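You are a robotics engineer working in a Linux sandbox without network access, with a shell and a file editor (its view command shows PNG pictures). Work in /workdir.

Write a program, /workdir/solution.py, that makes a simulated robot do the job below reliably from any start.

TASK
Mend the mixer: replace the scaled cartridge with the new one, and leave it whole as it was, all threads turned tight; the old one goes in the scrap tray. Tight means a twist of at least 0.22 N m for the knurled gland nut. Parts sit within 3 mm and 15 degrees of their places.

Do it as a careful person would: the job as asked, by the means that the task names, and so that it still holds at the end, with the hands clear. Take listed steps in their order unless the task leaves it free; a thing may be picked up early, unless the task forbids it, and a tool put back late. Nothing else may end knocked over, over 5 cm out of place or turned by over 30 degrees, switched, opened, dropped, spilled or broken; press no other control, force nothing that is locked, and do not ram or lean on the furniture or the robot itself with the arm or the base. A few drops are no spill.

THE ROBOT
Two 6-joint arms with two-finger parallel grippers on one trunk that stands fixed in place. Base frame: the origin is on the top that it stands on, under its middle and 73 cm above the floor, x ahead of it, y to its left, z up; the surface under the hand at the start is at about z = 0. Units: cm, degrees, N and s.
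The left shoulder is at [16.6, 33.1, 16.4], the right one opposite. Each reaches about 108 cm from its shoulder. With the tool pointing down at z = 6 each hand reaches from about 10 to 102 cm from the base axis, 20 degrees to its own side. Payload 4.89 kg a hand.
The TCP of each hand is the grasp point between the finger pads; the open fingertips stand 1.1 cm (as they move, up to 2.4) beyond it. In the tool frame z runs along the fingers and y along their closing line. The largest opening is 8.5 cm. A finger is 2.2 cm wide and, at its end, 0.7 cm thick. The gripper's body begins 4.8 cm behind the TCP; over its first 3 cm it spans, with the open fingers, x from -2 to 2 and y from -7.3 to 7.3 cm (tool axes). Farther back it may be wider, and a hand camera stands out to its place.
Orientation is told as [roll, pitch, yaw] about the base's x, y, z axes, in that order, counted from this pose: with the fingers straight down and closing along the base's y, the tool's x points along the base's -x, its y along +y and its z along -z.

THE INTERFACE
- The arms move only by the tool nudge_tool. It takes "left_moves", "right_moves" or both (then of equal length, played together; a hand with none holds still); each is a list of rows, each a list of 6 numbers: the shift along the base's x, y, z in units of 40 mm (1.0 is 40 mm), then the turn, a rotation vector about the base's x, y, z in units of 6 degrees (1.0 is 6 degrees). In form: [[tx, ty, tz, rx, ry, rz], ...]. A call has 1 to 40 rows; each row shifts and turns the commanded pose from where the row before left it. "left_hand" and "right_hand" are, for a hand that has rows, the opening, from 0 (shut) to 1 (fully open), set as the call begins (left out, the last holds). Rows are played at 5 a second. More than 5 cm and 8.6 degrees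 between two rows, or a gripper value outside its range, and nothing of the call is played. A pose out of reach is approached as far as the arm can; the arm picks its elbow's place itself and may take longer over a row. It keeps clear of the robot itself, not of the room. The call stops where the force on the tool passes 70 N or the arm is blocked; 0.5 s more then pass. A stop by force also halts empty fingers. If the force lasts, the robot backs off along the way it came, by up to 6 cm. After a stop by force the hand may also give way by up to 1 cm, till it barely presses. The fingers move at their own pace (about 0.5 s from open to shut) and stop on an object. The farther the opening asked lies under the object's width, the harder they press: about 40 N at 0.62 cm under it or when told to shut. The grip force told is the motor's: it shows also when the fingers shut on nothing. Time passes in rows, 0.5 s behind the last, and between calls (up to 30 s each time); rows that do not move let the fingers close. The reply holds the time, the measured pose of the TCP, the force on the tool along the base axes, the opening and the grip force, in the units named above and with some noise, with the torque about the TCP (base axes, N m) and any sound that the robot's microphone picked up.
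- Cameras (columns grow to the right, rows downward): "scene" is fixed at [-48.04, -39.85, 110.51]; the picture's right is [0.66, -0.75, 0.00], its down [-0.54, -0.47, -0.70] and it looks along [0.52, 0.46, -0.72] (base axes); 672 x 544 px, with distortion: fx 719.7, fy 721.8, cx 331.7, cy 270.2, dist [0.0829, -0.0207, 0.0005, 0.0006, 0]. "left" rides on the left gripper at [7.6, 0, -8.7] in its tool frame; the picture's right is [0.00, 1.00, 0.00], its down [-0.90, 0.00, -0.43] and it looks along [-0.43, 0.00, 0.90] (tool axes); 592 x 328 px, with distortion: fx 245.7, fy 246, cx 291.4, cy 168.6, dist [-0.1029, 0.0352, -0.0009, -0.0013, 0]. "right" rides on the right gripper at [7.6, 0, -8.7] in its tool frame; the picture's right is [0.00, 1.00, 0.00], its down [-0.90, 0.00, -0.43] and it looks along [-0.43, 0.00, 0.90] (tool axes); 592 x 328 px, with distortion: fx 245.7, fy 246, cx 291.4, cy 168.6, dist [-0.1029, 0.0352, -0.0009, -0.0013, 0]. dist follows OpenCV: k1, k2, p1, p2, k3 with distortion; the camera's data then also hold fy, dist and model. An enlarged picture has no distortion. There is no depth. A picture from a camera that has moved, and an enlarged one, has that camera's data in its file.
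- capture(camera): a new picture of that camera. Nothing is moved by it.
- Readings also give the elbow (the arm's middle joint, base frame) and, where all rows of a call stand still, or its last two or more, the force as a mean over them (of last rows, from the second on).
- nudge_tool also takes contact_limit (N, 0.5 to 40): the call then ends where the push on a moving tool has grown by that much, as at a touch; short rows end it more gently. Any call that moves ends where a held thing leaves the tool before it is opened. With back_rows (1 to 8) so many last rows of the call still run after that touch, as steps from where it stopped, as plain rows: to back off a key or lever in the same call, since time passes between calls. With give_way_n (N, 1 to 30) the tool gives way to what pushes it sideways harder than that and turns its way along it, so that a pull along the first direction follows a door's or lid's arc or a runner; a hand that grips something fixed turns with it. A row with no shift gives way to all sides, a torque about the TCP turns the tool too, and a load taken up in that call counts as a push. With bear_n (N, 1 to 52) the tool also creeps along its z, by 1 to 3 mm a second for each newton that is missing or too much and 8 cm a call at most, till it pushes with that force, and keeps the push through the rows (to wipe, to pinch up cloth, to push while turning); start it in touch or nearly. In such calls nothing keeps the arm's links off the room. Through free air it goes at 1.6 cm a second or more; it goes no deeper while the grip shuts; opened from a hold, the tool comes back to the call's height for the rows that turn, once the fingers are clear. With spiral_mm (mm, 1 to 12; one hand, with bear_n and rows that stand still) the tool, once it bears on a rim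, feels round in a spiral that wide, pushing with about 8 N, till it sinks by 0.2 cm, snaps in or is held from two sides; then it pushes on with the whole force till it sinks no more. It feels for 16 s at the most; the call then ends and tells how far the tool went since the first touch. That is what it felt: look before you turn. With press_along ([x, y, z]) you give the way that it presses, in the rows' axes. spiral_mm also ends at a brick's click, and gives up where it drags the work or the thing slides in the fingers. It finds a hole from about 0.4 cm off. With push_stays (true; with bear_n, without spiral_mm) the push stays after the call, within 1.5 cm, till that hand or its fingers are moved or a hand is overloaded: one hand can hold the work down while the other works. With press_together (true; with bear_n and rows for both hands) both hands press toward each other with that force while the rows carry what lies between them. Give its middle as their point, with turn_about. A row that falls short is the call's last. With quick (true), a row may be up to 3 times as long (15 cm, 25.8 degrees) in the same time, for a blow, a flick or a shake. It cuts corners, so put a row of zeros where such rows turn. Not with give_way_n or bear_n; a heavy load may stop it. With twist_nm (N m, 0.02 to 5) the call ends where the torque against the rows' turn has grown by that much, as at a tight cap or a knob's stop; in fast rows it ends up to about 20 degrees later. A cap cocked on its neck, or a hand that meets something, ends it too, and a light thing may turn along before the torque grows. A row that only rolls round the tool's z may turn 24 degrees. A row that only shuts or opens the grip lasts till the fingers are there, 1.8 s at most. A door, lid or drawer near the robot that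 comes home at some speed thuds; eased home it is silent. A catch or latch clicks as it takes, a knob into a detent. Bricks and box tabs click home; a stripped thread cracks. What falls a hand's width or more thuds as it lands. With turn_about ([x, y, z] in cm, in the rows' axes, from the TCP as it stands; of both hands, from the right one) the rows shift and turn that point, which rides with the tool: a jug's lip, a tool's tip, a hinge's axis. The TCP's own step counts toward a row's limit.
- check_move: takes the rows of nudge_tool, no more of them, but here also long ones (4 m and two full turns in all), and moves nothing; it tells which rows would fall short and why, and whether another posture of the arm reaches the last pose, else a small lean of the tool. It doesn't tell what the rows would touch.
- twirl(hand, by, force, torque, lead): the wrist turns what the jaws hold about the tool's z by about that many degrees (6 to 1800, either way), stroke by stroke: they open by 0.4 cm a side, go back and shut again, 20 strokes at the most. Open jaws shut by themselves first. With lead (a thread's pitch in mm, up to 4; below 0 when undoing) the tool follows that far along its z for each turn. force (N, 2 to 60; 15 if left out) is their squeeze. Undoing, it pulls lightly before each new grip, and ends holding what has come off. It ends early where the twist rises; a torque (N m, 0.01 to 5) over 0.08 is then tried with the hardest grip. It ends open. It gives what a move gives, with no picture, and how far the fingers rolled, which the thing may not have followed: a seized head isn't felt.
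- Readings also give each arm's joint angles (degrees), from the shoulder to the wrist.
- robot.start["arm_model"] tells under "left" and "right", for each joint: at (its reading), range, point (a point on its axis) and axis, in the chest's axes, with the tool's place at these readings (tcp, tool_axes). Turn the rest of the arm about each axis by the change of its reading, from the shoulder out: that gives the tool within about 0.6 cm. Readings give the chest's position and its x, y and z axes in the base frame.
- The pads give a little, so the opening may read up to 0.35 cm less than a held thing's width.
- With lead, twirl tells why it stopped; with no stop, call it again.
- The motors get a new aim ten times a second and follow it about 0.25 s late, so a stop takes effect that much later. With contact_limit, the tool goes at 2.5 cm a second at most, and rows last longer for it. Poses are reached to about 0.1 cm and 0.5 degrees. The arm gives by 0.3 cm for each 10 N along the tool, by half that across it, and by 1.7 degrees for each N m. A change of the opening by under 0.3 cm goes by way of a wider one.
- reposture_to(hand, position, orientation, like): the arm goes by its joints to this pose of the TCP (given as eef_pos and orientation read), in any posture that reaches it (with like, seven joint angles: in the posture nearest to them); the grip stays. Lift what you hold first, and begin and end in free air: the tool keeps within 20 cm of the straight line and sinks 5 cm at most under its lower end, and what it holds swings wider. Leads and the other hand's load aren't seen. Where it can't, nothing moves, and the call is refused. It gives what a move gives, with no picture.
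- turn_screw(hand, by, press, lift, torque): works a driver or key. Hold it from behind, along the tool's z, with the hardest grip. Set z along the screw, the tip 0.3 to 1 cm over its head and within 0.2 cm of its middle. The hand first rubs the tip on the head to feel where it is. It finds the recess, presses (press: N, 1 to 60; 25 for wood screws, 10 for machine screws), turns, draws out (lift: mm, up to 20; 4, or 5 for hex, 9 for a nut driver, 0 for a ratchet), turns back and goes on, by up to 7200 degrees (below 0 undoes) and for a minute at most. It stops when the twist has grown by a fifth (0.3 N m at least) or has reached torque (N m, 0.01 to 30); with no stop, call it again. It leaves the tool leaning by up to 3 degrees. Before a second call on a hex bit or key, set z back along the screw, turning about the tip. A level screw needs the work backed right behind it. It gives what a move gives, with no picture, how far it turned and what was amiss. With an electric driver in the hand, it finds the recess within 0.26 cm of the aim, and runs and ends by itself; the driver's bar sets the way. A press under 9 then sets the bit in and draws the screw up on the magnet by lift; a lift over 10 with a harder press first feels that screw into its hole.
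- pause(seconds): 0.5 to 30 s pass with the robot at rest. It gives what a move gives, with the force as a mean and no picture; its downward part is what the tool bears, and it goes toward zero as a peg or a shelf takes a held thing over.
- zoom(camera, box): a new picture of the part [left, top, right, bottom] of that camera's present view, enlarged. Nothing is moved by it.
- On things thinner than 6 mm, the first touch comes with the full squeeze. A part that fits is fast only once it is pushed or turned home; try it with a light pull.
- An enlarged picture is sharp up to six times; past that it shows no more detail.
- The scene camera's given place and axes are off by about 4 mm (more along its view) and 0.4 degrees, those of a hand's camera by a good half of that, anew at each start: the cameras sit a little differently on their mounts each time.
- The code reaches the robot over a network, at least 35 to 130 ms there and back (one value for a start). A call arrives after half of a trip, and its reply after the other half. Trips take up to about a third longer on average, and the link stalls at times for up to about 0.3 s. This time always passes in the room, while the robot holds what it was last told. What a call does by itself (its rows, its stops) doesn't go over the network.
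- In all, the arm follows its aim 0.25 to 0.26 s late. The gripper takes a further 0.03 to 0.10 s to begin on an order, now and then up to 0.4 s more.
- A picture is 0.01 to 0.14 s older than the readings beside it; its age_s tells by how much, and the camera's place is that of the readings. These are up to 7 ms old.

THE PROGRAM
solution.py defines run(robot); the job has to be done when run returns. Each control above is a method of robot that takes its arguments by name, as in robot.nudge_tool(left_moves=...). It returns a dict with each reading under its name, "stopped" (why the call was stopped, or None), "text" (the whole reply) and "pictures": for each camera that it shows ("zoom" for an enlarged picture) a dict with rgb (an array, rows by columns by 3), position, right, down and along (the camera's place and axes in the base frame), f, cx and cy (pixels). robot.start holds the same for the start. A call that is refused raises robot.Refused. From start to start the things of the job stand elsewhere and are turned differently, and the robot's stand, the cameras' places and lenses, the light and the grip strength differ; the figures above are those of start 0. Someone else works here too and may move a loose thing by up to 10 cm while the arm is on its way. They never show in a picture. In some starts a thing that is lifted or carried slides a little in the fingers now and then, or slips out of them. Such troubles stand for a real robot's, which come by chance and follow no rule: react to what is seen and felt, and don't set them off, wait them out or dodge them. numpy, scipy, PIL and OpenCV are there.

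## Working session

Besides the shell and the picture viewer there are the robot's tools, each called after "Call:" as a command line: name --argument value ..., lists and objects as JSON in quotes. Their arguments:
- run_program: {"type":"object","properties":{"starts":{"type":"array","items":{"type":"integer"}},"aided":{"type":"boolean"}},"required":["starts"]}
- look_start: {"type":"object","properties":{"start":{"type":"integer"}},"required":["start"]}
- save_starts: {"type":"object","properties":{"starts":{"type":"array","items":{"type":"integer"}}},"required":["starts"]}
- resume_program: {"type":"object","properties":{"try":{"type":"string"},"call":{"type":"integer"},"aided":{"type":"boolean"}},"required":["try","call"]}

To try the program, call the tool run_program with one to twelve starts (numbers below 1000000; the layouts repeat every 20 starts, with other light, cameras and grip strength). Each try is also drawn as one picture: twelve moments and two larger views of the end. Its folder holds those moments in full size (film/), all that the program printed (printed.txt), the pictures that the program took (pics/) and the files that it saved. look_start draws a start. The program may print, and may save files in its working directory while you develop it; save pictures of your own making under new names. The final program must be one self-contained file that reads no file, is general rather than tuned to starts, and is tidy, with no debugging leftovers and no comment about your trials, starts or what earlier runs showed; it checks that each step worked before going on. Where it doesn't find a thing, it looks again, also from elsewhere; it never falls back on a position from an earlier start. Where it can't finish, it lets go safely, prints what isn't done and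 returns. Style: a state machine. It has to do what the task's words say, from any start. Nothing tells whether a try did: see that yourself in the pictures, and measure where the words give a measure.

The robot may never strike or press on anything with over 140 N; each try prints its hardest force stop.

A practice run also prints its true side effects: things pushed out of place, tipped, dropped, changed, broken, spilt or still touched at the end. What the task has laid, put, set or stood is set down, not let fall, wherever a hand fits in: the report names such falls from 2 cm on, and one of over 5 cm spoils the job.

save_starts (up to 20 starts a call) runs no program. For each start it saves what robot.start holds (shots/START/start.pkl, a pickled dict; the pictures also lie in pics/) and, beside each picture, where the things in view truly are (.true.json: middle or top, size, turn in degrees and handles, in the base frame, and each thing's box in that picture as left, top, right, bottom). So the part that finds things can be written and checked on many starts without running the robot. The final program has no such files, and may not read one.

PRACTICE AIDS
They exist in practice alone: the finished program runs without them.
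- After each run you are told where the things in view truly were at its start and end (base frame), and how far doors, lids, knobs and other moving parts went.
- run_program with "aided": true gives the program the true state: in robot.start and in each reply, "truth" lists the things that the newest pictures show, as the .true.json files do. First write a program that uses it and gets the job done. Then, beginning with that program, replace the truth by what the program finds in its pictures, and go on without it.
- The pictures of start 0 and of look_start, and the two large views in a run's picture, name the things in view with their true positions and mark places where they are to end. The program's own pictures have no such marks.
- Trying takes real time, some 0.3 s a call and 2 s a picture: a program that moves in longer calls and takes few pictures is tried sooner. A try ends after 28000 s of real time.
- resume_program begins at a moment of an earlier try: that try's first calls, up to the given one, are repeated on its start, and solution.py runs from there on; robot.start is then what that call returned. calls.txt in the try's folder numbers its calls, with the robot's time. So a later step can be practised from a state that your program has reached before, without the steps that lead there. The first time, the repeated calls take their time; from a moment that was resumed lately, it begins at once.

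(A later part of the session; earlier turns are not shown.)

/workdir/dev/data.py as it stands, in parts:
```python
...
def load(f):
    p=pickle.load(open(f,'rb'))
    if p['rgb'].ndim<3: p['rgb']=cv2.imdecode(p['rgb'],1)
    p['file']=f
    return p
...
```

```bash
cd /workdir; grep '^##' runs/019_start3/log.txt | cut -c1-190; echo; sed -n '/APPROACH new-mix 1/,/APPROACH new-mix 3/p' runs/019_start0/log.txt | cut -c1-220
```

```text
## STOW new-tab 1 t 0.0
## SURVEY new-tab 1 t 11.6
## MEASURE new-tab 1 t 30.9
##    calibrate 5 5 [33.99 14.9   0.  ] 0.3
##    calibrate 9 9 [33.98 15.02  0.  ] 0.2
##    calibrate 12 12 [33.98 14.98  0.  ] 0.1
##    calibrate 17 17 [34.   14.99  0.  ] -0.2
##    calibrate 22 22 [34.   14.99  0.  ] -0.3
## SEARCH new-tab 1 t 55.1
##    find_resting new 0.74 foot [32.15 -2.37  0.  ] tilt 0 yaw 32 | err [-0.05  0.03  0.  ] tilt 0 dyaw -1 (2.8s)
## APPROACH lever-tab 1 t 56.8
##    find_on_mixer lever 0.74 foot [34.01 15.    8.84] tilt 0 yaw -0 | err [ 0.07  0.02 -0.1 ] tilt 2 dyaw -0 (0.2s)
##    find_on_mixer lever 0.70 foot [34.01 14.99  8.94] tilt 0 yaw -0 | err [0.07 0.   0.01] tilt 2 dyaw -0 (0.2s)
## GRIP lever-tab 1 t 63.4
## LIFT lever-tab 1 t 68.3
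##    find_in_hand lever 0.64 foot [33.93 14.95 13.6 ] tilt 0 yaw -0 | err [0.1  0.07 0.07] tilt 1 dyaw -0 (0.2s)
## SET_DOWN lever-tab 1 t 71.1
##    find_in_hand lever 0.75 foot [21.92  8.12 13.62] tilt 0 yaw 90 | err [ 0.02  0.09 -0.  ] tilt 1 dyaw -0 (0.1s)
## RELEASE lever-tab 1 t 81.5
## CHECK lever-tab 1 t 84.0
##    refit lever 0.87 foot [22.05  8.07  0.02] tilt 0 yaw 90 | err [-0.06  0.04 -0.01] tilt 0 dyaw -0 (0.1s)
## APPROACH dome-tab 1 t 84.0
##    find_on_mixer dome 0.69 foot [34.   15.01  5.04] tilt 0 yaw -0 | err [0.   0.01 0.09] tilt 0 dyaw -0 (0.1s)
##    find_on_mixer dome 0.66 foot [34.   15.01  5.02] tilt 0 yaw -0 | err [0.   0.01 0.07] tilt 0 dyaw -0 (0.1s)
## GRIP dome-tab 1 t 92.0
## LIFT dome-tab 1 t 97.8
##    find_in_hand dome 0.70 foot [33.82 14.97 12.35] tilt 0 yaw -0 | err [ 0.02 -0.02  0.  ] tilt 0 dyaw -0 (0.1s)
## SET_DOWN dome-tab 1 t 100.8
##    find_in_hand dome 0.70 foot [33.85 28.87 12.5 ] tilt 0 yaw -0 | err [-0.05  0.08  0.05] tilt 0 dyaw -0 (0.2s)
## RELEASE dome-tab 1 t 109.1
## CHECK dome-tab 1 t 111.6
##    refit dome 0.84 foot [34.05 28.96  0.03] tilt 0 yaw -0 | err [0.05 0.06 0.08] tilt 0 dyaw -0 (0.2s)
## APPROACH nut-tab 1 t 111.6
##    find_on_mixer nut 0.81 foot [34.   15.    5.46] tilt 0 yaw -0 | err [-0.   -0.    0.05] tilt 0 dyaw -0 (0.1s)
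##    find_on_mixer nut 0.76 foot [34.   15.    5.45] tilt 0 yaw -0 | err [0.   0.01 0.04] tilt 0 dyaw -0 (0.1s)
## GRIP nut-tab 1 t 117.6
## UNSCREW nut-tab 1 t 123.3
## LIFT nut-tab 1 t 179.8
##    find_in_hand nut 0.74 foot [33.85 14.89 12.98] tilt 0 yaw -149 | err [-0.05 -0.01 -0.02] tilt 0 dyaw 0 (0.2s)
## SET_DOWN nut-tab 1 t 182.9
##    find_in_hand nut 0.81 foot [21.99 23.06 12.89] tilt 0 yaw 89 | err [-0.    0.06 -0.02] tilt 0 dyaw 0 (0.2s)
## RELEASE nut-tab 1 t 194.3
## CHECK nut-tab 1 t 196.8
##    refit nut 0.86 foot [22.06 23.05  0.03] tilt 0 yaw 90 | err [-0.04 -0.05  0.02] tilt 0 dyaw -0 (0.2s)
## APPROACH ring-tab 1 t 196.8
##    find_on_mixer ring 0.68 foot [34.   15.01  7.22] tilt 0 yaw -0 | err [-0.    0.01  0.  ] tilt 0 dyaw -0 (0.1s)
##    find_on_mixer ring 0.64 foot [34.   15.01  7.2 ] tilt 0 yaw -0 | err [-0.    0.01 -0.02] tilt 0 dyaw -0 (0.1s)
## GRIP ring-tab 1 t 204.1
## LIFT ring-tab 1 t 208.6
##    find_in_hand ring 0.66 foot [34.03 14.9  13.64] tilt 0 yaw -0 | err [ 0.03 -0.   -0.08] tilt 1 dyaw -0 (0.1s)
## SET_DOWN ring-tab 1 t 211.7
##    find_in_hand ring 0.69 foot [39.88  1.11 13.46] tilt 0 yaw -0 | err [ 0.08  0.01 -0.06] tilt 1 dyaw -0 (0.1s)
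## RELEASE ring-tab 1 t 220.2
## CHECK ring-tab 1 t 222.7
##    refit ring 0.91 foot [40.01  0.99 -0.  ] tilt 0 yaw -0 | err [ 0.01 -0.   -0.02] tilt 0 dyaw -0 (0.2s)
## APPROACH scaled-tra 1 t 222.7
##    find_on_mixer scaled 0.66 foot [34.   14.99  4.  ] tilt 0 yaw 0 | err [0. 0. 0.] tilt 0 dyaw 0 (0.2s)
##    find_on_mixer scaled 0.64 foot [34.01 14.99  4.01] tilt 0 yaw 1 | err [ 0.   -0.    0.01] tilt 0 dyaw 1 (0.2s)
## GRIP scaled-tra 1 t 227.8
## LIFT scaled-tra 1 t 233.7
##    find_in_hand scaled 0.49 foot [33.86 15.   10.09] tilt 0 yaw 0 | err [ 0.06 -0.   -0.01] tilt 0 dyaw 0 (0.2s)
## SET_DOWN scaled-tra 1 t 236.9
##    find_in_hand scaled 0.59 foot [ 24.64 -13.41  16.16] tilt 0 yaw -1 | err [ 0.03 -0.02 -0.04] tilt 0 dyaw -1 (0.1s)
## RELEASE scaled-tra 1 t 247.9
## CHECK scaled-tra 1 t 250.4
##    refit scaled 0.70 foot [ 24.42 -13.46   0.4 ] tilt 0 yaw -0 | err [ 0.02  0.04 -0.  ] tilt 0 dyaw -0 (0.2s)
## APPROACH new-mix 1 t 250.4
##    refit new 0.73 foot [32.2  -2.41  0.  ] tilt 0 yaw 33 | err [ 0.   -0.01  0.  ] tilt 0 dyaw -0 (0.3s)
##    refit new 0.71 foot [32.24 -2.4   0.  ] tilt 0 yaw 32 | err [ 0.04 -0.    0.  ] tilt 0 dyaw -1 (0.3s)
## GRIP new-mix 1 t 256.3
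## LIFT new-mix 1 t 261.8
##    find_in_hand new 0.63 foot [32.3  -2.38 10.17] tilt 0 yaw 32 | err [ 0.01  0.02 -0.03] tilt 0 dyaw -1 (0.2s)
## INSERT new-mix 1 t 265.3
##    find_in_hand new 0.57 foot [33.6  15.03 10.11] tilt 0 yaw 0 | err [-0.01 -0.05 -0.09] tilt 0 dyaw -1 (0.2s)
##    find_in_hand new 0.59 foot [34.37 14.92  7.9 ] tilt 0 yaw 1 | err [ 0.07 -0.06 -0.1 ] tilt 0 dyaw -0 (0.2s)
##    find_in_hand new 0.61 foot [34.2  14.95  6.02] tilt 0 yaw 1 | err [ 0.1  -0.03 -0.08] tilt 0 dyaw -0 (0.2s)
## PRESS new-mix 1 t 278.0
## RELEASE new-mix 1 t 280.3
## CHECK new-mix 1 t 283.1
##    find_on_mixer new 0.69 foot [34.01 14.99  4.06] tilt 1 yaw 0 | err [0.02 0.02 0.06] tilt 0 dyaw -1 (0.2s)
## APPROACH ring-mix 1 t 283.1
##    refit ring 0.91 foot [40.02  0.99 -0.  ] tilt 0 yaw -0 | err [ 0.02 -0.01 -0.02] tilt 0 dyaw -0 (0.1s)
##    refit ring 0.88 foot [40.04  1.01 -0.  ] tilt 0 yaw -0 | err [ 0.04  0.01 -0.02] tilt 0 dyaw -0 (0.1s)
## GRIP ring-mix 1 t 289.1
## LIFT ring-mix 1 t 293.1
##    find_in_hand ring 0.68 foot [39.88  1.01 13.61] tilt 1 yaw -0 | err [-0.02  0.01 -0.01] tilt 0 dyaw -0 (0.1s)
## INSERT ring-mix 1 t 297.2
##    find_in_hand ring 0.64 foot [34.02 14.91 13.63] tilt 1 yaw -0 | err [0.02 0.02 0.01] tilt 0 dyaw -0 (0.1s)
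##    find_in_hand ring 0.67 foot [34.   14.93 12.05] tilt 1 yaw -0 | err [-0.    0.03  0.03] tilt 0 dyaw -0 (0.1s)
##    find_in_hand ring 0.55 foot [33.92 15.01  7.23] tilt 0 yaw -0 | err [0.02 0.02 0.01] tilt 0 dyaw -0 (0.1s)
## PRESS ring-mix 1 t 309.2
## RELEASE ring-mix 1 t 311.7
## CHECK ring-mix 1 t 314.7
##    find_on_mixer ring 0.61 foot [34.   15.01  7.03] tilt 0 yaw -0 | err [ 0.1   0.01 -0.19] tilt 0 dyaw -0 (0.1s)
## APPROACH nut-mix 1 t 314.7
##    refit nut 0.87 foot [22.1  23.06  0.03] tilt 0 yaw 90 | err [ 0.   -0.05  0.02] tilt 0 dyaw -0 (0.2s)
##    refit nut 0.88 foot [22.08 23.09  0.03] tilt 0 yaw 90 | err [-0.02 -0.01  0.02] tilt 0 dyaw -0 (0.2s)
## GRIP nut-mix 1 t 320.7
## LIFT nut-mix 1 t 326.1
##    find_in_hand nut 0.78 foot [22.08 22.94 12.88] tilt 0 yaw 90 | err [-0.02  0.04  0.08] tilt 0 dyaw -0 (0.2s)
## INSERT nut-mix 1 t 330.0
##    find_in_hand nut 0.77 foot [33.84 14.95 12.75] tilt 0 yaw -0 | err [-0.06  0.05  0.04] tilt 0 dyaw -0 (0.2s)
##    find_in_hand nut 0.77 foot [33.94 15.07 11.98] tilt 0 yaw -0 | err [0.04 0.07 0.07] tilt 0 dyaw -0 (0.2s)
##    find_in_hand nut 0.71 foot [34.03 14.98  5.89] tilt 0 yaw -0 | err [ 0.02 -0.02 -0.02] tilt 0 dyaw -0 (0.2s)
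## SCREW nut-mix 1 t 345.1
## RELEASE nut-mix 1 t 410.7
## CHECK nut-mix 1 t 413.1
##    find_on_mixer nut 0.75 foot [34.   15.    5.42] tilt 0 yaw -0 | err [-0.01 -0.    0.01] tilt 0 dyaw -0 (0.1s)
## APPROACH dome-mix 1 t 413.1
##    refit dome 0.86 foot [34.03 28.94  0.03] tilt 0 yaw -0 | err [0.03 0.04 0.08] tilt 0 dyaw -0 (0.2s)
##    refit dome 0.82 foot [34.04 28.94  0.03] tilt 0 yaw -0 | err [0.04 0.04 0.08] tilt 0 dyaw -0 (0.2s)
## GRIP dome-mix 1 t 419.5
## LIFT dome-mix 1 t 425.4
##    find_in_hand dome 0.68 foot [34.08 28.93 12.55] tilt 0 yaw -0 | err [-0.02  0.03  0.1 ] tilt 0 dyaw -0 (0.2s)
## INSERT dome-mix 1 t 429.3
##    find_in_hand dome 0.65 foot [34.22 14.91 12.48] tilt 0 yaw -0 | err [0.02 0.02 0.03] tilt 0 dyaw -0 (0.2s)
##    find_in_hand dome 0.66 foot [34.1  15.01 12.04] tilt 0 yaw -0 | err [ 0.    0.01 -0.01] tilt 0 dyaw -0 (0.2s)
##    find_in_hand dome 0.52 foot [34.01 15.02  5.03] tilt 0 yaw -0 | err [0.01 0.02 0.08] tilt 0 dyaw -0 (0.2s)
## PRESS dome-mix 1 t 444.3
## RELEASE dome-mix 1 t 446.8
## CHECK dome-mix 1 t 449.7
##    find_on_mixer dome 0.67 foot [34.   15.01  5.  ] tilt 0 yaw -0 | err [0.   0.01 0.05] tilt 0 dyaw -0 (0.1s)
## APPROACH lever-mix 1 t 449.7
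##    refit lever 0.88 foot [22.05  8.05  0.02] tilt 0 yaw 90 | err [-0.05  0.01 -0.01] tilt 0 dyaw -0 (0.2s)
##    refit lever 0.87 foot [22.05  8.05  0.02] tilt 0 yaw 90 | err [-0.05  0.02 -0.01] tilt 0 dyaw -0 (0.1s)
## GRIP lever-mix 1 t 457.6
## LIFT lever-mix 1 t 463.1
##    find_in_hand lever 0.81 foot [21.91  7.99 13.48] tilt 0 yaw 90 | err [0.   0.06 0.05] tilt 0 dyaw -0 (0.2s)
## INSERT lever-mix 1 t 467.0
##    find_in_hand lever 0.67 foot [33.94 15.03 13.33] tilt 0 yaw -0 | err [0.01 0.03 0.01] tilt 0 dyaw -0 (0.1s)
##    find_in_hand lever 0.67 foot [34.03 15.03 11.99] tilt 0 yaw 0 | err [-0.    0.02 -0.03] tilt 0 dyaw 0 (0.2s)
##    find_in_hand lever 0.73 foot [34.01 15.05  8.97] tilt 0 yaw 0 | err [ 0.08  0.04 -0.06] tilt 0 dyaw 0 (0.1s)
## PRESS lever-mix 1 t 478.4
## RELEASE lever-mix 1 t 481.0
## CHECK lever-mix 1 t 484.4
##    find_on_mixer lever 0.73 foot [34.   15.01  8.96] tilt 0 yaw -1 | err [0.07 0.04 0.03] tilt 1 dyaw -1 (0.2s)
## RETIRE  1 t 484.4
## Done: the mixer is whole with its new cartridge, and the scaled one is in the tray.
## t 486.2 real 797 extra: 
## {'nudge_tool': 228, 'check_move': 31, 'capture': 12, 'zoom': 66, 'twirl': 1}

## APPROACH new-mix 1 t 251.6
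## SEARCH new-mix 1 t 251.6
279 nudge {moves: 2} t=253.0 p=[25.02, -1.56, 15.9] o=[0.1, -0.1, 0.5] F=[-0.5, 0.7, 0.0] T=-0.01 w=3.67 gf=0.0 
280 nudge {moves: 8, hand: 1.0} t=255.1 p=[34.26, -18.01, 38.16] o=[0.0, -0.2, 0.1] F=[0.1, -1.2, -0.3] T=0.0 w=8.53 gf=0.0 
281 capture search_new-mix
283 nudge {moves: 26, hand: 1.0} t=261.1 p=[30.14, -18.04, 38.02] o=[0.1, -0.1, -180.0] F=[-1.1, -0.1, 1.4] T=-0.01 w=8.53 gf=0.1 
284 capture search_new-mix
286 nudge {moves: 6, hand: 1.0} t=263.2 p=[30.1, 6.13, 38.05] o=[0.2, -0.1, 179.9] F=[-0.8, 0.1, -0.2] T=0.02 w=8.53 gf=0.0 
287 capture search_new-mix
288 zoom search_new-mix
##    find_resting new 0.66 foot [ 9.25 16.19  0.  ] tilt 0 yaw 139 | err [ 0.05 -0.11  0.  ] tilt 0 dyaw 1 (2.8s)
## APPROACH new-mix 2 t 263.2
## SEARCH new-mix 2 t 263.2
290 nudge {moves: 23, hand: 1.0} t=271.5 p=[28.54, -20.07, 43.88] o=[0.4, -0.1, 20.0] F=[0.4, -0.8, 0.3] T=0.0 w=8.53 gf=0.1 
291 capture search_new-mix
292 zoom search_new-mix
##    find_resting new 0.73 foot [ 9.24 16.37  0.  ] tilt 0 yaw 138 | err [0.04 0.07 0.  ] tilt 0 dyaw -0 (2.8s)
## APPROACH new-mix 3 t 271.5
## APPROACH new-mix 10 t 324.6
## SEARCH new-mix 10 t 324.6
337 nudge {moves: 29, hand: 1.0} t=334.1 p=[35.2, -23.87, 43.99] o=[-0.1, -0.1, -179.8] F=[0.3, 0.3, 0.8] T=0.01 w=8.53 gf=0.1 
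338 capture search_new-mix
340 nudge {moves: 26, hand: 1.0} t=340.1 p=[31.43, -23.89, 43.97] o=[0.3, 0.0, 0.1] F=[-0.1, 0.0, -0.1] T=0.03 w=8.53 gf=0.1 
341 capture search_new-mix
343 nudge {moves: 6, hand: 1.0} t=342.8 p=[31.48, -0.02, 44.02] o=[0.1, 0.0, 0.2] F=[-0.1, 0.3, 0.6] T=0.01 w=8.53 gf=0.0 
344 capture search_new-mix
346 nudge {moves: 6, hand: 1.0} t=344.7 p=[30.89, 22.05, 44.02] o=[-0.1, -0.1, 0.2] F=[-0.5, 0.4, -0.3] T=-0.01 w=8.53 gf=0.0 
347 capture search_new-mix
349 nudge {moves: 26, hand: 1.0} t=350.7 p=[31.09, 16.22, 44.01] o=[-0.2, 0.1, -179.6] F=[-0.8, 0.5, 0.0] T=0.0 w=8.53 gf=0.1 
350 capture search_new-mix
351 zoom search_new-mix
##    find_resting new 0.67 foot [ 9.25 16.25  0.  ] tilt 0 yaw 138 | err [ 0.05 -0.05  0.  ] tilt 0 dyaw -0 (2.5s)
352 nudge {moves: 1} t=354.9 p=[31.0, 16.27, 44.01] o=[-0.2, 0.1, -179.8] F=[-0.8, 0.3, -0.2] T=0.01 w=8.53 gf=0.1 
## Gave up: step APPROACH failed 10 times.
## Not done: new cartridge fitted to the mixer; pressure ring fitted to the mixer; gland nut fitted to the mixer; dome fitted to the mixer; lever fitted to the mixer.
## t 354.9 real 632 extra: search:new-mix#277 approach:new-mix#288 search:new-mix#288 approach:new-mix#292 search:new-mix#292 approach:new-mix#296 search:new-mix#296 approach:new-mix#300 search:new-mix#300 approach:new-m
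## {'nudge_tool': 144, 'check_move': 43, 'capture': 34, 'zoom': 41, 'check_move_no': 90}
```

View /workdir/runs/019_start3/film.png

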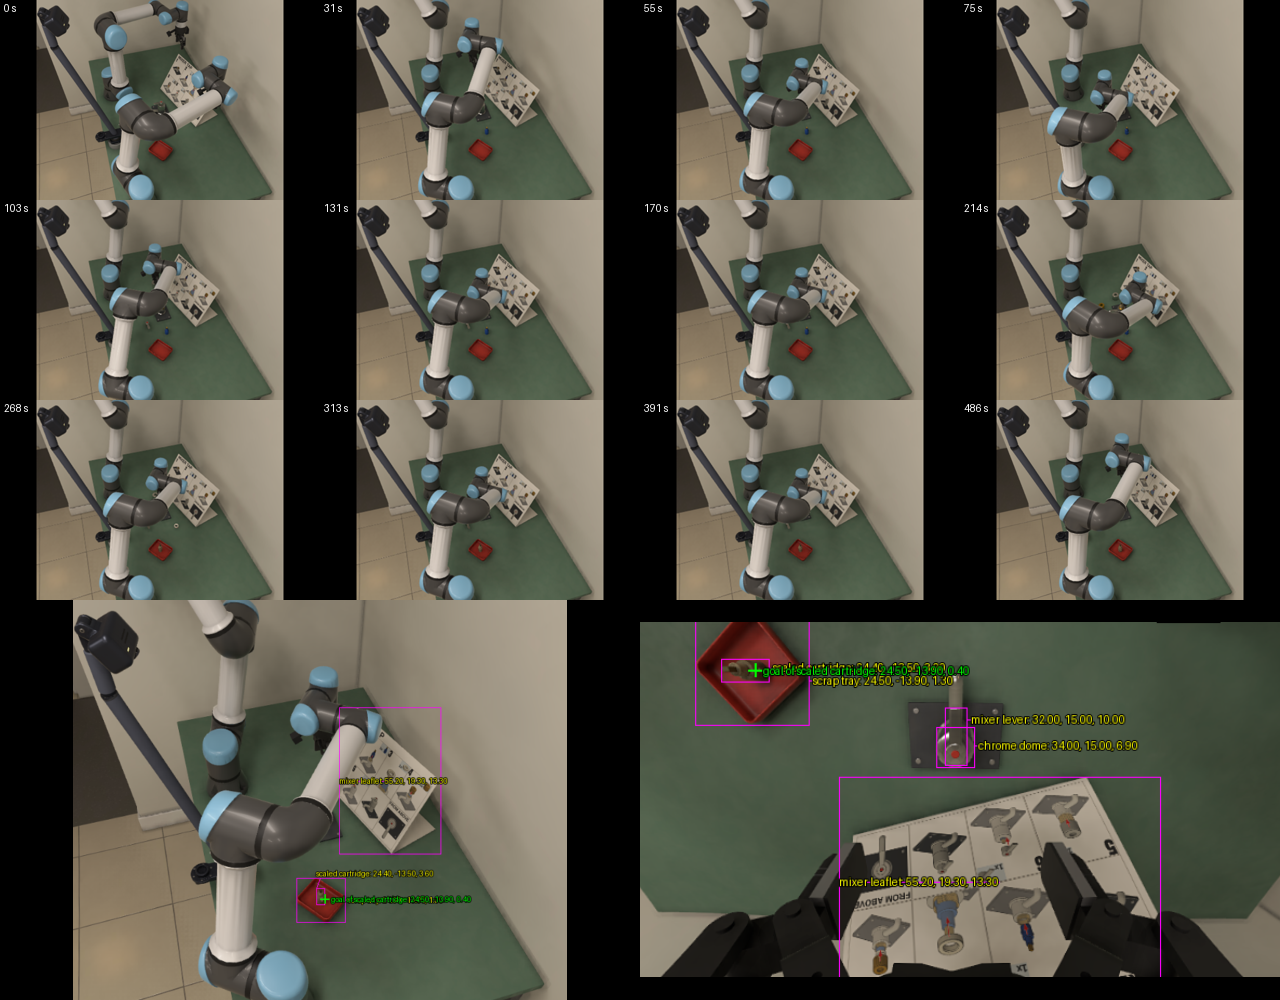

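```bash
cd /workdir; grep -n "check " runs/019_start0/log.txt | cut -c1-220 | awk -F: '{$1="";print}' | sed 's/[0-9.]\+/N/g' | sort | uniq -c | sort -rn | head; grep -n "check " runs/019_start0/log.txt | head -30 | cut -c1-220;  grep -n "^## [A-Z]" runs/019_start0/log.txt | sed -n 20,45p; sed -n '/UNSCREW/,/LIFT nut/p;/## SCREW/,/CHECK nut/p' runs/019_start3/log.txt | cut -c1-230
```

```text
     21     check right hand would fall short  row N, N, N (row N  the arm would meet the other arm; short by N cm and N degrees; no clear posture reaches the last pose from 
     13     check right hand would fall short  row N, N, N, N (row N  the arm would meet the other arm; short by N cm and N degrees; no clear posture reaches the last pose f
     10     check right hand would fall short  row N, N, N, N (row N  the arm would meet the other arm; short by N cm and N degrees; no clear posture reaches the last pose fr
      8     check right hand would fall short  row N, N, N, N, N (row N  the arm would meet the other arm; short by N cm and N degrees; no clear posture reaches the last p
      8     check right hand would fall short  row N, N (row N  the arm would meet the other arm; short by N cm and N degrees; no clear posture reaches the last pose from her
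      6     check right hand would fall short  row N, N, N, N, N, N (row N  the arm would meet the other arm; short by N cm and N degrees; no clear posture reaches the l
      5     check right hand would fall short  row N, N, N (row N  the arm would meet the other arm; short by N cm and N degrees; no clear posture reaches the last pose from
      3     check right hand would fall short  row N (row N  the arm would meet the other arm; short by N cm and N degrees; no clear posture reaches the last pose from here;
      2     check right hand would fall short  row N, N, N, N, N, N (row N  the arm would meet the other arm; short by N cm and N degrees; no clear posture reaches the last
      2     check right hand would fall short  row N, N, N, N, N (row N  the arm would meet the other arm; short by N cm and N degrees; no clear posture reaches the last po
156:   check right hand would fall short: row 9, 10, 11 (row 9: the arm would meet the other arm; short by 1.7 cm and 21.0 degrees; no clear posture reaches the last pose fr
157:   check right hand would fall short: row 10, 11 (row 10: the arm would meet the other arm; short by 1.7 cm and 0.0 degrees; no clear posture reaches the last pose from 
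158:   check right hand would fall short: row 8, 9, 10, 11 (row 8: the arm would meet the other arm; short by 1.7 cm and 22.0 degrees; no clear posture reaches the last pose
159:   check right hand would fall short: row 8, 9, 10, 11, 12, 13 (row 8: the arm would meet the other arm; short by 0.3 cm and 4.0 degrees; no clear posture reaches the la
160:   check right hand would fall short: row 9, 10, 11, 12, 13 (row 9: the arm would meet the other arm; short by 2.4 cm and 30.0 degrees; no clear posture reaches the last
161:   check right hand would fall short: row 3, 4, 5 (row 3: the arm would meet the other arm; short by 0.5 cm and 1.0 degrees; no clear posture reaches the last pose from 
162:   check right hand would fall short: row 4, 5 (row 4: the arm would meet the other arm; short by 1.6 cm and 0.0 degrees; no clear posture reaches the last pose from her
163:   check right hand would fall short: row 3, 4, 5 (row 3: the arm would meet the other arm; short by 3.9 cm and 9.0 degrees; no clear posture reaches the last pose from 
164:   check right hand would fall short: row 4, 5, 6, 7 (row 4: the arm would meet the other arm; short by 4.8 cm and 11.0 degrees; no clear posture reaches the last pose f
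165:   check right hand would fall short: row 4, 5, 6, 7 (row 4: the arm would meet the other arm; short by 4.5 cm and 11.0 degrees; no clear posture reaches the last pose f
166:   check right hand would fall short: row 8, 9, 10, 11 (row 8: the arm would meet the other arm; short by 0.2 cm and 3.0 degrees; no clear posture reaches the last pose 
167:   check right hand would fall short: row 10, 11 (row 10: the arm would meet the other arm; short by 2.9 cm and 0.0 degrees; no clear posture reaches the last pose from 
168:   check right hand would fall short: row 7, 8, 9, 10, 11 (row 7: the arm would meet the other arm; short by 0.3 cm and 3.0 degrees; no clear posture reaches the last po
169:   check right hand would fall short: row 8, 9, 10, 11, 12, 13 (row 8: the arm would meet the other arm; short by 1.0 cm and 12.0 degrees; no clear posture reaches the l
170:   check right hand would fall short: row 8, 9, 10, 11, 12, 13 (row 8: the arm would meet the other arm; short by 0.9 cm and 10.0 degrees; no clear posture reaches the l
171:   check right hand would fall short: row 3, 4, 5 (row 3: the arm would meet the other arm; short by 1.2 cm and 3.0 degrees; no clear posture reaches the last pose from 
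172:   check right hand would fall short: row 4, 5 (row 4: the arm would meet the other arm; short by 2.8 cm and 0.0 degrees; no clear posture reaches the last pose from her
173:   check right hand would fall short: row 3, 4, 5 (row 3: the arm would meet the other arm; short by 4.9 cm and 11.0 degrees; no clear posture reaches the last pose from
174:   check right hand would fall short: row 4, 5, 6, 7 (row 4: the arm would meet the other arm; short by 5.8 cm and 13.0 degrees; no clear posture reaches the last pose f
175:   check right hand would fall short: row 4, 5, 6, 7 (row 4: the arm would meet the other arm; short by 5.5 cm and 13.0 degrees; no clear posture reaches the last pose f
176:   check right hand would fall short: row 8, 9, 10, 11 (row 8: the arm would meet the other arm; short by 0.7 cm and 9.0 degrees; no clear posture reaches the last pose 
177:   check right hand would fall short: row 9, 10, 11 (row 9: the arm would meet the other arm; short by 0.4 cm and 4.0 degrees; no clear posture reaches the last pose fro
178:   check right hand would fall short: row 7, 8, 9, 10, 11 (row 7: the arm would meet the other arm; short by 0.4 cm and 5.0 degrees; no clear posture reaches the last po
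179:   check right hand would fall short: row 8, 9, 10, 11, 12, 13 (row 8: the arm would meet the other arm; short by 1.2 cm and 14.0 degrees; no clear posture reaches the l
180:   check right hand would fall short: row 8, 9, 10, 11, 12, 13 (row 8: the arm would meet the other arm; short by 1.0 cm and 12.0 degrees; no clear posture reaches the l
181:   check right hand would fall short: row 3, 4, 5 (row 3: the arm would meet the other arm; short by 2.3 cm and 5.0 degrees; no clear posture reaches the last pose from 
182:   check right hand would fall short: row 4, 5 (row 4: the arm would meet the other arm; short by 4.7 cm and 1.0 degrees; no clear posture reaches the last pose from her
183:   check right hand would fall short: row 3, 4, 5 (row 3: the arm would meet the other arm; short by 5.2 cm and 11.0 degrees; no clear posture reaches the last pose from
184:   check right hand would fall short: row 4, 5, 6, 7 (row 4: the arm would meet the other arm; short by 6.1 cm and 13.0 degrees; no clear posture reaches the last pose f
185:   check right hand would fall short: row 4, 5, 6, 7 (row 4: the arm would meet the other arm; short by 5.7 cm and 13.0 degrees; no clear posture reaches the last pose f
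150:## LIFT nut-tab 1 t 177.2
155:## SET_DOWN nut-tab 1 t 180.2
203:## RELEASE nut-tab 1 t 197.3
206:## CHECK nut-tab 1 t 199.7
209:## APPROACH ring-tab 1 t 199.7
217:## GRIP ring-tab 1 t 204.9
221:## LIFT ring-tab 1 t 208.8
226:## SET_DOWN ring-tab 1 t 211.8
284:## RELEASE ring-tab 1 t 223.5
287:## CHECK ring-tab 1 t 225.8
290:## APPROACH scaled-tra 1 t 225.8
298:## GRIP scaled-tra 1 t 231.0
302:## LIFT scaled-tra 1 t 236.5
307:## SET_DOWN scaled-tra 1 t 239.4
316:## RELEASE scaled-tra 1 t 249.3
319:## CHECK scaled-tra 1 t 251.6
322:## APPROACH new-mix 1 t 251.6
323:## SEARCH new-mix 1 t 251.6
333:## APPROACH new-mix 2 t 263.2
334:## SEARCH new-mix 2 t 263.2
339:## APPROACH new-mix 3 t 271.5
340:## SEARCH new-mix 3 t 271.5
345:## APPROACH new-mix 4 t 275.8
346:## SEARCH new-mix 4 t 275.8
351:## APPROACH new-mix 5 t 280.4
352:## SEARCH new-mix 5 t 280.4
## UNSCREW nut-tab 1 t 123.3
99 nudge {moves: 1, hand: 0.71} t=124.8 p=[33.91, 15.01, 8.42] o=[-0.1, -0.2, 0.0] F=[-0.1, 0.7, 0.1] T=0.06 w=6.1 gf=0.0 
100 nudge {moves: 6} t=126.6 p=[33.93, 15.02, 8.33] o=[-0.2, -0.1, -108.1] F=[-0.4, -0.6, 0.8] T=0.0 w=6.1 gf=0.1 
101 nudge {moves: 1} t=127.4 p=[33.94, 15.03, 8.38] o=[-0.2, 0.0, -107.9] F=[-0.5, 0.1, 0.4] T=0.01 w=6.1 gf=0.0 
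102 nudge {moves: 1, hand: 0.0} t=129.2 p=[33.99, 14.99, 8.4] o=[-0.1, 0.0, -108.0] F=[-0.2, 0.2, 2.1] T=0.0 w=4.06 gf=32.8 
103 nudge {moves: 6, twist_nm: 1.2} t=131.0 p=[33.99, 14.99, 8.41] o=[-0.1, 0.0, -78.1] F=[-1.6, -0.7, 1.8] T=-0.01 w=4.06 gf=32.6 
104 nudge {moves: 15, twist_nm: 1.2} t=134.6 p=[34.01, 15.0, 8.53] o=[0.0, 0.1, -148.1] F=[-0.9, -0.6, 3.5] T=0.02 w=4.06 gf=32.8 
105 nudge {moves: 8, contact_limit: 6} t=136.4 p=[34.01, 15.0, 8.53] o=[0.0, 0.1, -148.3] F=[0.3, 0.1, 0.4] T=0.02 w=4.06 gf=32.4 stopped in row 6 (right hand): CONTACT
106 nudge {moves: 1, hand: 0.71} t=137.4 p=[34.01, 15.0, 8.53] o=[0.0, 0.1, -148.3] F=[0.2, 0.0, -0.3] T=-0.01 w=6.12 gf=0.1 
107 nudge {moves: 16} t=141.4 p=[33.89, 15.05, 8.55] o=[-0.1, -0.1, -108.3] F=[0.5, -0.6, -0.5] T=-0.02 w=6.12 gf=0.1 
108 nudge {moves: 1} t=142.3 p=[33.89, 15.05, 8.55] o=[-0.1, -0.1, -108.2] F=[-0.4, -0.2, 0.0] T=0.02 w=6.12 gf=0.1 
109 nudge {moves: 1, hand: 0.0} t=143.5 p=[34.01, 15.0, 8.56] o=[-0.1, -0.1, -108.2] F=[-1.9, 0.7, 0.3] T=0.04 w=4.04 gf=33.5 
110 nudge {moves: 6, twist_nm: 1.2} t=145.4 p=[34.0, 15.0, 8.57] o=[0.0, -0.1, -78.3] F=[0.8, 1.2, 0.2] T=0.04 w=4.04 gf=32.1 
111 nudge {moves: 15, twist_nm: 1.2} t=149.0 p=[33.99, 15.0, 8.67] o=[0.0, 0.0, -148.2] F=[1.1, -0.4, 0.4] T=-0.04 w=4.04 gf=33.5 
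112 nudge {moves: 8, contact_limit: 6} t=150.3 p=[33.99, 15.0, 8.67] o=[0.0, 0.1, -148.2] F=[-0.3, -0.8, -0.1] T=0.08 w=4.04 gf=33.0 stopped in row 3 (right hand): CONTACT
113 nudge {moves: 1, hand: 0.71} t=151.4 p=[33.92, 15.02, 8.69] o=[0.0, 0.1, -148.2] F=[-0.4, 0.1, 0.0] T=-0.02 w=6.07 gf=0.1 
114 nudge {moves: 17} t=155.5 p=[33.97, 15.03, 8.61] o=[-0.1, 0.0, -108.3] F=[0.5, 0.2, 0.1] T=0.01 w=6.07 gf=0.0 
115 nudge {moves: 1} t=156.3 p=[33.97, 15.03, 8.6] o=[-0.1, 0.0, -108.4] F=[-0.1, -0.3, 0.0] T=0.01 w=6.07 gf=0.1 
116 nudge {moves: 1, hand: 0.0} t=157.9 p=[33.99, 15.02, 8.63] o=[0.0, 0.0, -108.4] F=[0.4, 1.0, 1.7] T=-0.01 w=4.1 gf=33.5 
117 nudge {moves: 6, twist_nm: 1.2} t=159.8 p=[33.99, 15.02, 8.65] o=[0.0, -0.1, -78.3] F=[1.2, 3.6, 0.9] T=-0.03 w=4.1 gf=32.6 
118 nudge {moves: 15, twist_nm: 1.2} t=163.4 p=[34.0, 15.02, 8.75] o=[-0.1, -0.1, -148.1] F=[0.8, 3.7, -0.6] T=-0.02 w=4.1 gf=32.4 
119 nudge {moves: 8, contact_limit: 6} t=164.9 p=[34.0, 15.02, 8.75] o=[-0.1, -0.1, -148.3] F=[0.3, 0.9, -0.7] T=0.04 w=4.1 gf=32.5 stopped in row 4 (right hand): CONTACT
120 nudge {moves: 1, hand: 0.71} t=165.9 p=[33.92, 15.02, 8.76] o=[-0.1, -0.1, -148.3] F=[0.7, -0.2, -0.5] T=0.01 w=6.1 gf=0.0 
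121 nudge {moves: 16} t=169.7 p=[33.95, 15.01, 8.74] o=[-0.1, -0.4, -108.5] F=[0.7, -1.1, -0.3] T=0.0 w=6.15 gf=0.1 
122 nudge {moves: 1} t=170.6 p=[33.93, 15.02, 8.84] o=[-0.1, 0.2, -108.2] F=[0.1, 0.1, -0.1] T=0.01 w=6.15 gf=0.0 
123 nudge {moves: 1, hand: 0.0} t=172.1 p=[34.0, 15.0, 8.9] o=[0.0, 0.2, -108.3] F=[0.1, 0.2, 3.1] T=0.0 w=4.09 gf=32.8 
124 nudge {moves: 6, twist_nm: 1.2} t=173.9 p=[34.0, 15.0, 8.91] o=[0.0, 0.3, -78.5] F=[-1.1, 3.2, 2.5] T=-0.05 w=4.09 gf=32.8 
125 nudge {moves: 15, twist_nm: 1.2} t=177.6 p=[33.98, 14.94, 8.96] o=[-0.1, 0.2, -148.4] F=[0.1, 3.2, 2.6] T=0.03 w=4.09 gf=32.8 
126 nudge {moves: 8, contact_limit: 6} t=179.8 p=[33.94, 14.93, 9.63] o=[-0.1, 0.1, -148.5] F=[0.2, 0.0, -0.5] T=0.0 w=4.09 gf=32.6 
## LIFT nut-tab 1 t 179.8
## SCREW nut-mix 1 t 345.1
256 nudge {moves: 1, twist_nm: 0.12} t=346.3 p=[33.97, 14.9, 9.15] o=[0.0, -0.2, -108.2] F=[-0.2, 2.9, -0.1] T=0.03 w=4.08 gf=32.8 
257 nudge {moves: 1, hand: 0.71} t=347.3 p=[33.92, 14.77, 9.1] o=[0.0, -0.2, -108.3] F=[0.5, -1.0, 0.5] T=0.02 w=6.02 gf=0.0 
258 nudge {moves: 17} t=351.4 p=[33.92, 14.81, 9.01] o=[-0.3, -0.4, -148.4] F=[-0.7, 0.0, 0.1] T=0.0 w=6.02 gf=0.1 
259 nudge {moves: 2} t=352.4 p=[33.95, 14.89, 8.4] o=[-0.2, -0.5, -148.6] F=[-0.3, -0.9, 0.3] T=0.0 w=6.02 gf=0.1 
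260 nudge {moves: 1, hand: 0.0} t=354.2 p=[33.93, 14.94, 8.44] o=[-0.1, -0.1, -148.5] F=[-1.3, 4.1, -0.3] T=0.01 w=4.06 gf=33.2 
261 nudge {moves: 17, twist_nm: 0.12} t=358.2 p=[34.0, 14.92, 8.32] o=[0.0, 0.1, -108.2] F=[1.1, 5.1, -1.2] T=-0.01 w=4.07 gf=32.3 
262 nudge {moves: 1, hand: 0.71} t=359.7 p=[34.0, 14.92, 8.32] o=[0.0, 0.1, -108.2] F=[0.2, -0.4, -0.8] T=0.01 w=6.08 gf=0.1 
263 nudge {moves: 17} t=363.7 p=[33.95, 14.91, 8.46] o=[0.1, -0.3, -148.2] F=[-0.2, 0.1, 0.2] T=-0.02 w=6.08 gf=0.1 
264 nudge {moves: 1} t=364.6 p=[33.94, 14.91, 8.46] o=[0.1, -0.3, -148.5] F=[-0.1, -0.3, 0.0] T=-0.03 w=6.08 gf=0.0 
265 nudge {moves: 1, hand: 0.0} t=365.6 p=[33.92, 14.94, 8.5] o=[0.0, -0.3, -148.5] F=[-3.6, 0.7, 3.4] T=0.0 w=4.01 gf=33.1 
266 nudge {moves: 17, twist_nm: 0.12} t=369.6 p=[33.97, 14.91, 8.38] o=[0.0, -0.4, -108.3] F=[-0.2, -3.5, -2.1] T=-0.01 w=4.01 gf=32.6 
267 nudge {moves: 1, hand: 0.71} t=371.1 p=[33.98, 14.91, 8.38] o=[-0.1, -0.4, -108.5] F=[-0.1, 0.6, 0.1] T=-0.02 w=6.09 gf=0.0 
268 nudge {moves: 17} t=375.1 p=[34.14, 15.03, 8.5] o=[-0.2, -0.3, -148.1] F=[0.3, 0.8, -0.7] T=-0.01 w=6.09 gf=0.0 
269 nudge {moves: 1} t=375.9 p=[34.12, 15.03, 8.41] o=[-0.2, -0.3, -148.4] F=[0.6, -0.7, -0.3] T=-0.06 w=6.09 gf=0.1 
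270 nudge {moves: 1, hand: 0.0} t=377.5 p=[34.1, 15.06, 8.44] o=[-0.2, -0.2, -148.4] F=[1.0, 3.8, 0.1] T=0.03 w=4.09 gf=32.5 
271 nudge {moves: 17, twist_nm: 0.12} t=381.5 p=[34.01, 15.11, 8.3] o=[0.0, 0.1, -108.5] F=[1.9, 3.6, -0.3] T=-0.02 w=4.09 gf=32.9 
272 nudge {moves: 1, hand: 0.71} t=382.6 p=[34.02, 14.98, 8.41] o=[0.0, -0.1, -108.3] F=[0.0, -0.2, -0.5] T=0.0 w=6.13 gf=0.1 
273 nudge {moves: 17} t=386.7 p=[34.04, 14.97, 8.29] o=[-0.1, -0.3, -148.3] F=[-0.5, 0.2, 0.2] T=-0.01 w=6.13 gf=0.1 
274 nudge {moves: 1} t=387.5 p=[34.03, 14.88, 8.26] o=[-0.1, -0.3, -148.4] F=[0.5, 0.5, 0.6] T=0.01 w=6.13 gf=0.1 
275 nudge {moves: 1, hand: 0.0} t=389.1 p=[33.99, 14.98, 8.32] o=[-0.2, -0.2, -148.3] F=[-2.0, 4.5, -0.6] T=-0.04 w=4.07 gf=32.4 
276 nudge {moves: 17, twist_nm: 0.12} t=391.1 p=[34.02, 15.01, 8.29] o=[0.0, -0.2, 103.0] F=[-0.1, -0.4, -0.4] T=-0.1 w=4.01 gf=31.3 stopped in row 8 (right hand): the torque grew by the amount asked; the commanded pose is now the
277 nudge {moves: 1, hand: 0.71} t=392.2 p=[34.02, 15.01, 8.28] o=[0.0, -0.2, 103.0] F=[0.1, 0.2, 0.1] T=0.03 w=6.09 gf=0.0 
278 nudge {moves: 3} t=393.4 p=[33.97, 15.01, 8.27] o=[-0.1, -0.2, 51.5] F=[0.2, -0.5, 0.4] T=-0.02 w=6.09 gf=0.1 
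279 nudge {moves: 1} t=394.3 p=[33.84, 15.02, 8.48] o=[-0.1, -0.2, 51.7] F=[0.6, 0.3, -0.5] T=0.01 w=6.09 gf=0.2 
280 nudge {moves: 1, hand: 0.0} t=395.8 p=[33.97, 14.95, 8.5] o=[-0.3, -0.2, 51.7] F=[2.2, -2.0, 1.8] T=0.0 w=4.08 gf=32.6 
281 twirl {hand: right, by: 90, force: 20, lead: 1.5, torque: 0.3} t=408.0 p=[33.97, 14.96, 8.49] o=[-0.1, -0.2, 37.1] F=[0.6, 0.2, 0.4] T=-0.01 w=6.13 gf=0.0 fingers rolled: 10.0 | strokes: 2 | stopped: the twist at the wrist ros
282 nudge {moves: 1, hand: 0.0} t=409.6 p=[33.97, 14.96, 8.5] o=[-0.1, -0.2, 37.2] F=[-1.1, -1.4, 1.0] T=-0.06 w=4.08 gf=32.7 
283 nudge {moves: 11, twist_nm: 0.25} t=410.7 p=[33.97, 14.96, 8.5] o=[-0.1, -0.2, 36.7] F=[-1.3, 1.5, 0.1] T=-0.05 w=4.08 gf=32.5 stopped in row 3 (right hand): the torque grew by the amount asked; the commanded pose is now the m
## RELEASE nut-mix 1 t 410.7
284 nudge {moves: 1, hand: 0.71} t=411.7 p=[33.97, 14.96, 8.49] o=[-0.1, -0.2, 36.8] F=[-0.7, 0.4, -0.1] T=0.02 w=6.13 gf=0.1 
285 nudge {moves: 4} t=413.1 p=[33.94, 14.9, 14.52] o=[-0.1, -0.2, 36.8] F=[0.0, -1.0, -0.6] T=-0.03 w=6.13 gf=0.1 
## CHECK nut-mix 1 t 413.1
```

```bash
cd /workdir; cat runs/*/log.txt | grep -a "check " | grep -ao "row [0-9]*: [a-z' ]*" | sed 's/row [0-9]*: //' | sort | uniq -c | sort -rn | head; grep -al "crack" runs/*/log.txt runs/*/printed.txt; grep -a "twirl" runs/0{0,1}*/log.txt | cut -c1-330 | awk 'NR<=14'; ls runs | head -30 | tr '\n' ' '; python3 - <<'E'
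import pickle,glob,numpy as np
for f in sorted(glob.glob('shots/*/start.pkl'),key=lambda f:int(f.split('/')[1]))[:20]:
    s=pickle.load(open(f,'rb')); print(f.split('/')[1],np.round(s['arm_model']['left']['point'][0],1),np.round(s['arm_model']['right']['point'][0],1),np.round(s['pictures']['scene']['position'],0))
E
```

```text
    248 the arm would meet the other arm
      8 the arm would meet the robot's body
runs/015_start2/log.txt:58 twirl {'hand': 'right', 'by': -360, 'force': 30, 'lead': -1.5} t=101.3 p=[34.0, 20.03, 8.63] o=[1.3, -0.1, 179.6] F=[-0.3, 0.2, -0.3] T=[0.03, 0.0, 0.02] w=6.1 gf=0.1 fingers rolled: -360.0 | strokes: 4
runs/015_start2/log.txt:59 twirl {'hand': 'right', 'by': -360, 'force': 30, 'lead': -1.5} t=133.5 p=[34.01, 20.01, 8.85] o=[0.1, 0.7, 179.9] F=[0.1, -0.2, 0.0] T=[-0.01, 0.01, 0.03] w=6.1 gf=0.0 fingers rolled: -360.0 | strokes: 3
runs/015_start2/log.txt:60 twirl {'hand': 'right', 'by': -360, 'force': 30, 'lead': -1.5} t=165.7 p=[34.02, 19.98, 9.06] o=[-0.8, 0.9, -179.8] F=[-0.5, -0.5, 0.6] T=[0.01, -0.01, 0.01] w=6.1 gf=0.1 fingers rolled: -360.0 | strokes: 3
runs/015_start2/log.txt:61 twirl {'hand': 'right', 'by': -360, 'force': 30, 'lead': -1.5} t=212.0 p=[33.97, 19.93, 9.25] o=[-0.2, -1.4, 66.8] F=[-0.1, -0.5, 1.0] T=[-0.01, -0.02, 0.01] w=5.99 gf=0.0 fingers rolled: -213.0 | strokes: 5 | stopped: it turns too hard, or the strokes slip, at about 0.78 N m
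runs/016_start0/log.txt:(12.2) 73 twirl {'hand': 'right', 'by': -60, 'force': 40, 'lead': -1.5} t=81.6 p=[24.01, 20.03, 8.55] o=[0.0, -0.1, 60.2] F=[0.4, 1.3, 0.6] T=[0.0, 0.03, -0.01] w=6.06 gf=0.0 fingers rolled: -60.0 | strokes: 1
runs/016_start0/log.txt:(15.5) 246 twirl {'hand': 'right', 'by': 90, 'force': 20, 'lead': 1.5, 'torque': 0.3} t=316.1 p=[23.99, 19.98, 8.43] o=[-0.1, 0.0, 49.2] F=[0.0, 0.3, 0.4] T=[0.0, 0.03, 0.01] w=6.06 gf=0.0 fingers rolled: 8.0 | strokes: 2 | stopped: the twist at the wrist rose to the torque asked for
runs/016_start0/log.txt:## real 591 {'nudge_tool': [193.0, 443.0], 'capture': [10.0, 14.0], 'check_move': [20.0, 5.0], 'zoom': [71.0, 100.0], 'twirl': [2.0, 28.0]}
runs/016_start10/log.txt:(13.1) 73 twirl {'hand': 'right', 'by': -60, 'force': 40, 'lead': -1.5} t=86.3 p=[23.96, 14.95, 8.49] o=[-0.1, 0.0, 60.0] F=[-0.8, 0.2, 0.5] T=[-0.01, 0.01, 0.0] w=6.06 gf=0.1 fingers rolled: -60.0 | strokes: 1
runs/016_start10/log.txt:(17.4) 257 twirl {'hand': 'right', 'by': 90, 'force': 20, 'lead': 1.5, 'torque': 0.3} t=325.8 p=[23.99, 14.99, 8.43] o=[0.0, 0.1, 50.7] F=[-0.6, 0.7, 0.3] T=[0.0, -0.01, 0.01] w=6.09 gf=0.1 fingers rolled: 8.0 | strokes: 2 | stopped: the twist at the wrist rose to the torque asked for
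runs/016_start10/log.txt:## real 603 {'nudge_tool': [192.0, 445.0], 'capture': [10.0, 15.0], 'check_move': [20.0, 6.0], 'zoom': [71.0, 99.0], 'twirl': [2.0, 31.0], 'check_move_no': [12.0, 4.0]}
runs/016_start2/log.txt:(12.3) 73 twirl {'hand': 'right', 'by': -60, 'force': 40, 'lead': -1.5} t=83.1 p=[33.98, 19.97, 8.43] o=[-0.1, 0.1, 60.1] F=[0.1, 0.7, -0.4] T=[-0.01, -0.01, 0.0] w=6.07 gf=0.1 fingers rolled: -60.0 | strokes: 1
runs/016_start2/log.txt:(17.6) 245 twirl {'hand': 'right', 'by': 90, 'force': 20, 'lead': 1.5, 'torque': 0.3} t=321.1 p=[33.99, 20.0, 8.53] o=[0.0, -0.2, 53.6] F=[0.1, -0.2, -1.1] T=[-0.04, 0.01, 0.02] w=6.07 gf=0.0 fingers rolled: 1.0 | strokes: 2 | stopped: the twist at the wrist rose to the torque asked for
runs/016_start2/log.txt:## real 604 {'nudge_tool': [192.0, 445.0], 'capture': [10.0, 16.0], 'check_move': [20.0, 6.0], 'zoom': [71.0, 106.0], 'twirl': [2.0, 30.0]}
runs/017_start11/log.txt:(12.1) 73 twirl {'hand': 'right', 'by': -60, 'force': 40, 'lead': -1.5} t=83.4 p=[34.05, 5.01, 8.38] o=[0.1, -0.1, 60.0] F=[0.0, 0.2, -0.9] T=[-0.03, -0.03, 0.02] w=6.08 gf=0.0 fingers rolled: -60.0 | strokes: 1
002_start1 003_start1 004_start1 005_start1 006_start1 007_start1 008_start1 009_start1 010_start1 011_start1 012_start1 013_start1 014_start1 015_start2 016_start0 016_start10 016_start2 017_start11 017_start12 017_start13 017_start14 017_start15 017_start3 017_start4 017_start5 017_start6 017_start7 017_start8 017_start9 018_start16 0 [ 6. 42.  0.] [  6. -42.   0.] [-48. -40. 111.]
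1 [ 6. 42.  0.] [  6. -42.   0.] [-16. -18.  86.]
2 [ 6. 42.  0.] [  6. -42.   0.] [-17. -41. 109.]
3 [ 6. 42.  0.] [  6. -42.   0.] [ -2. -95. 141.]
4 [ 6. 42.  0.] [  6. -42.   0.] [  7. -61.  69.]
5 [ 6. 42.  0.] [  6. -42.   0.] [ 6. 48. 85.]
6 [ 6. 42.  0.] [  6. -42.   0.] [-27. -34.  70.]
7 [ 6. 42.  0.] [  6. -42.   0.] [-13. -24.  81.]
8 [ 6. 42.  0.] [  6. -42.   0.] [-33. -43.  55.]
9 [ 6. 42.  0.] [  6. -42.   0.] [ -2.  -3. 102.]
10 [ 6. 42.  0.] [  6. -42.   0.] [-18. -32.  92.]
11 [ 6. 42.  0.] [  6. -42.   0.] [12. 73. 68.]
12 [ 6. 42.  0.] [  6. -42.   0.] [-20. -34.  67.]
13 [ 6. 42.  0.] [  6. -42.   0.] [ 5. 69. 71.]
14 [ 6. 42.  0.] [  6. -42.   0.] [ -3. -67.  63.]
15 [ 6. 42.  0.] [  6. -42.   0.] [ -9. -94.  85.]
16 [ 6. 42.  0.] [  6. -42.   0.] [-5. 13. 98.]
17 [ 6. 42.  0.] [  6. -42.   0.] [-8. 71. 71.]
18 [ 6. 42.  0.] [  6. -42.   0.] [-48. -36. 110.]
19 [ 6. 42.  0.] [  6. -42.   0.] [ -4. -47. 117.]grep: runs/00*/log.txt: No such file or directory
```

```bash
cd /workdir; sed -n '/LIFT nut-tab 1/,/APPROACH nut-tab 3/p' runs/019_start7/log.txt | cut -c1-220 | grep -v "check right"; C=3 W=592 H=328 python3 dev/data.py '019_start0/0*survey*' '019_start3/01[0-6]*survey*'
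```

```text
## LIFT nut-tab 1 t 170.1
127 nudge {moves: 5} t=171.7 p=[34.02, 19.97, 11.04] o=[0.0, 0.2, -145.7] F=[-0.5, -0.7, -1.2] T=0.0 w=4.09 gf=30.2 
128 nudge {moves: 4} t=173.0 p=[34.14, 19.92, 15.98] o=[0.0, 0.2, -145.7] F=[-0.5, -0.2, -1.7] T=0.0 w=4.09 gf=30.2 
129 zoom lift_nut-tab
##    find_in_hand nut 0.71 foot [34.13 19.9  12.37] tilt 0 yaw -146 | err [0.04 0.   0.06] tilt 0 dyaw 0 (0.2s)
## SET_DOWN nut-tab 1 t 173.0
131 nudge {moves: 18} t=176.1 p=[27.93, 15.98, 15.97] o=[-0.3, 0.4, 152.2] F=[0.2, -0.5, 0.3] T=-0.02 w=0.0 gf=20.2 stopped in row 11 (right hand): the held thing left the tool; the commanded pose is now the measured one
## RECOVER nut-tab 1 t 176.1
132 nudge {moves: 1, hand: 0.71} t=177.2 p=[27.94, 15.97, 15.95] o=[-0.2, 0.4, 152.2] F=[0.0, -0.3, -0.3] T=-0.02 w=6.06 gf=0.1 
133 nudge {moves: 1} t=178.0 p=[27.94, 15.97, 15.95] o=[0.2, 0.2, 152.2] F=[0.7, -0.5, 0.5] T=-0.02 w=6.06 gf=0.1 
134 pause {seconds: 2} t=180.5 p=[27.95, 15.97, 15.95] o=[0.2, 0.2, 152.2] F=[1.1, 0.7, 0.0] T=0.01 w=6.06 gf=0.1 
## SEARCH nut-tab 1 t 180.5
136 nudge {moves: 3, hand: 1.0} t=181.8 p=[27.84, 16.11, 23.93] o=[0.2, 0.3, 152.2] F=[-0.5, -0.8, 0.2] T=0.01 w=8.49 gf=0.1 
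137 capture search_nut-tab
138 zoom search_nut-tab
##    find_resting nut 0.87 foot [17.67  9.88  2.03] tilt 90 yaw -67 | err [ 0.01 -0.06 -0.07] tilt 90 dyaw 0 (1.1s)
## APPROACH nut-tab 2 t 181.8
## SEARCH nut-tab 2 t 181.8
140 nudge {moves: 6, hand: 1.0} t=184.9 p=[17.65, 9.8, 23.96] o=[-0.1, 0.2, -167.7] F=[0.7, 0.3, -0.6] T=0.0 w=8.49 gf=0.1 
141 capture search_nut-tab
142 zoom search_nut-tab
##    find_resting nut 0.80 foot [17.62  9.92  2.03] tilt 90 yaw -59 | err [-0.03 -0.01 -0.07] tilt 90 dyaw 0 (1.2s)
143 zoom search_nut-tab
##    find_resting nut 0.80 foot [17.64  9.92  2.03] tilt 90 yaw -59 | err [-0.02 -0.01 -0.07] tilt 90 dyaw 0 (1.2s)
## APPROACH nut-tab 3 t 184.9
```

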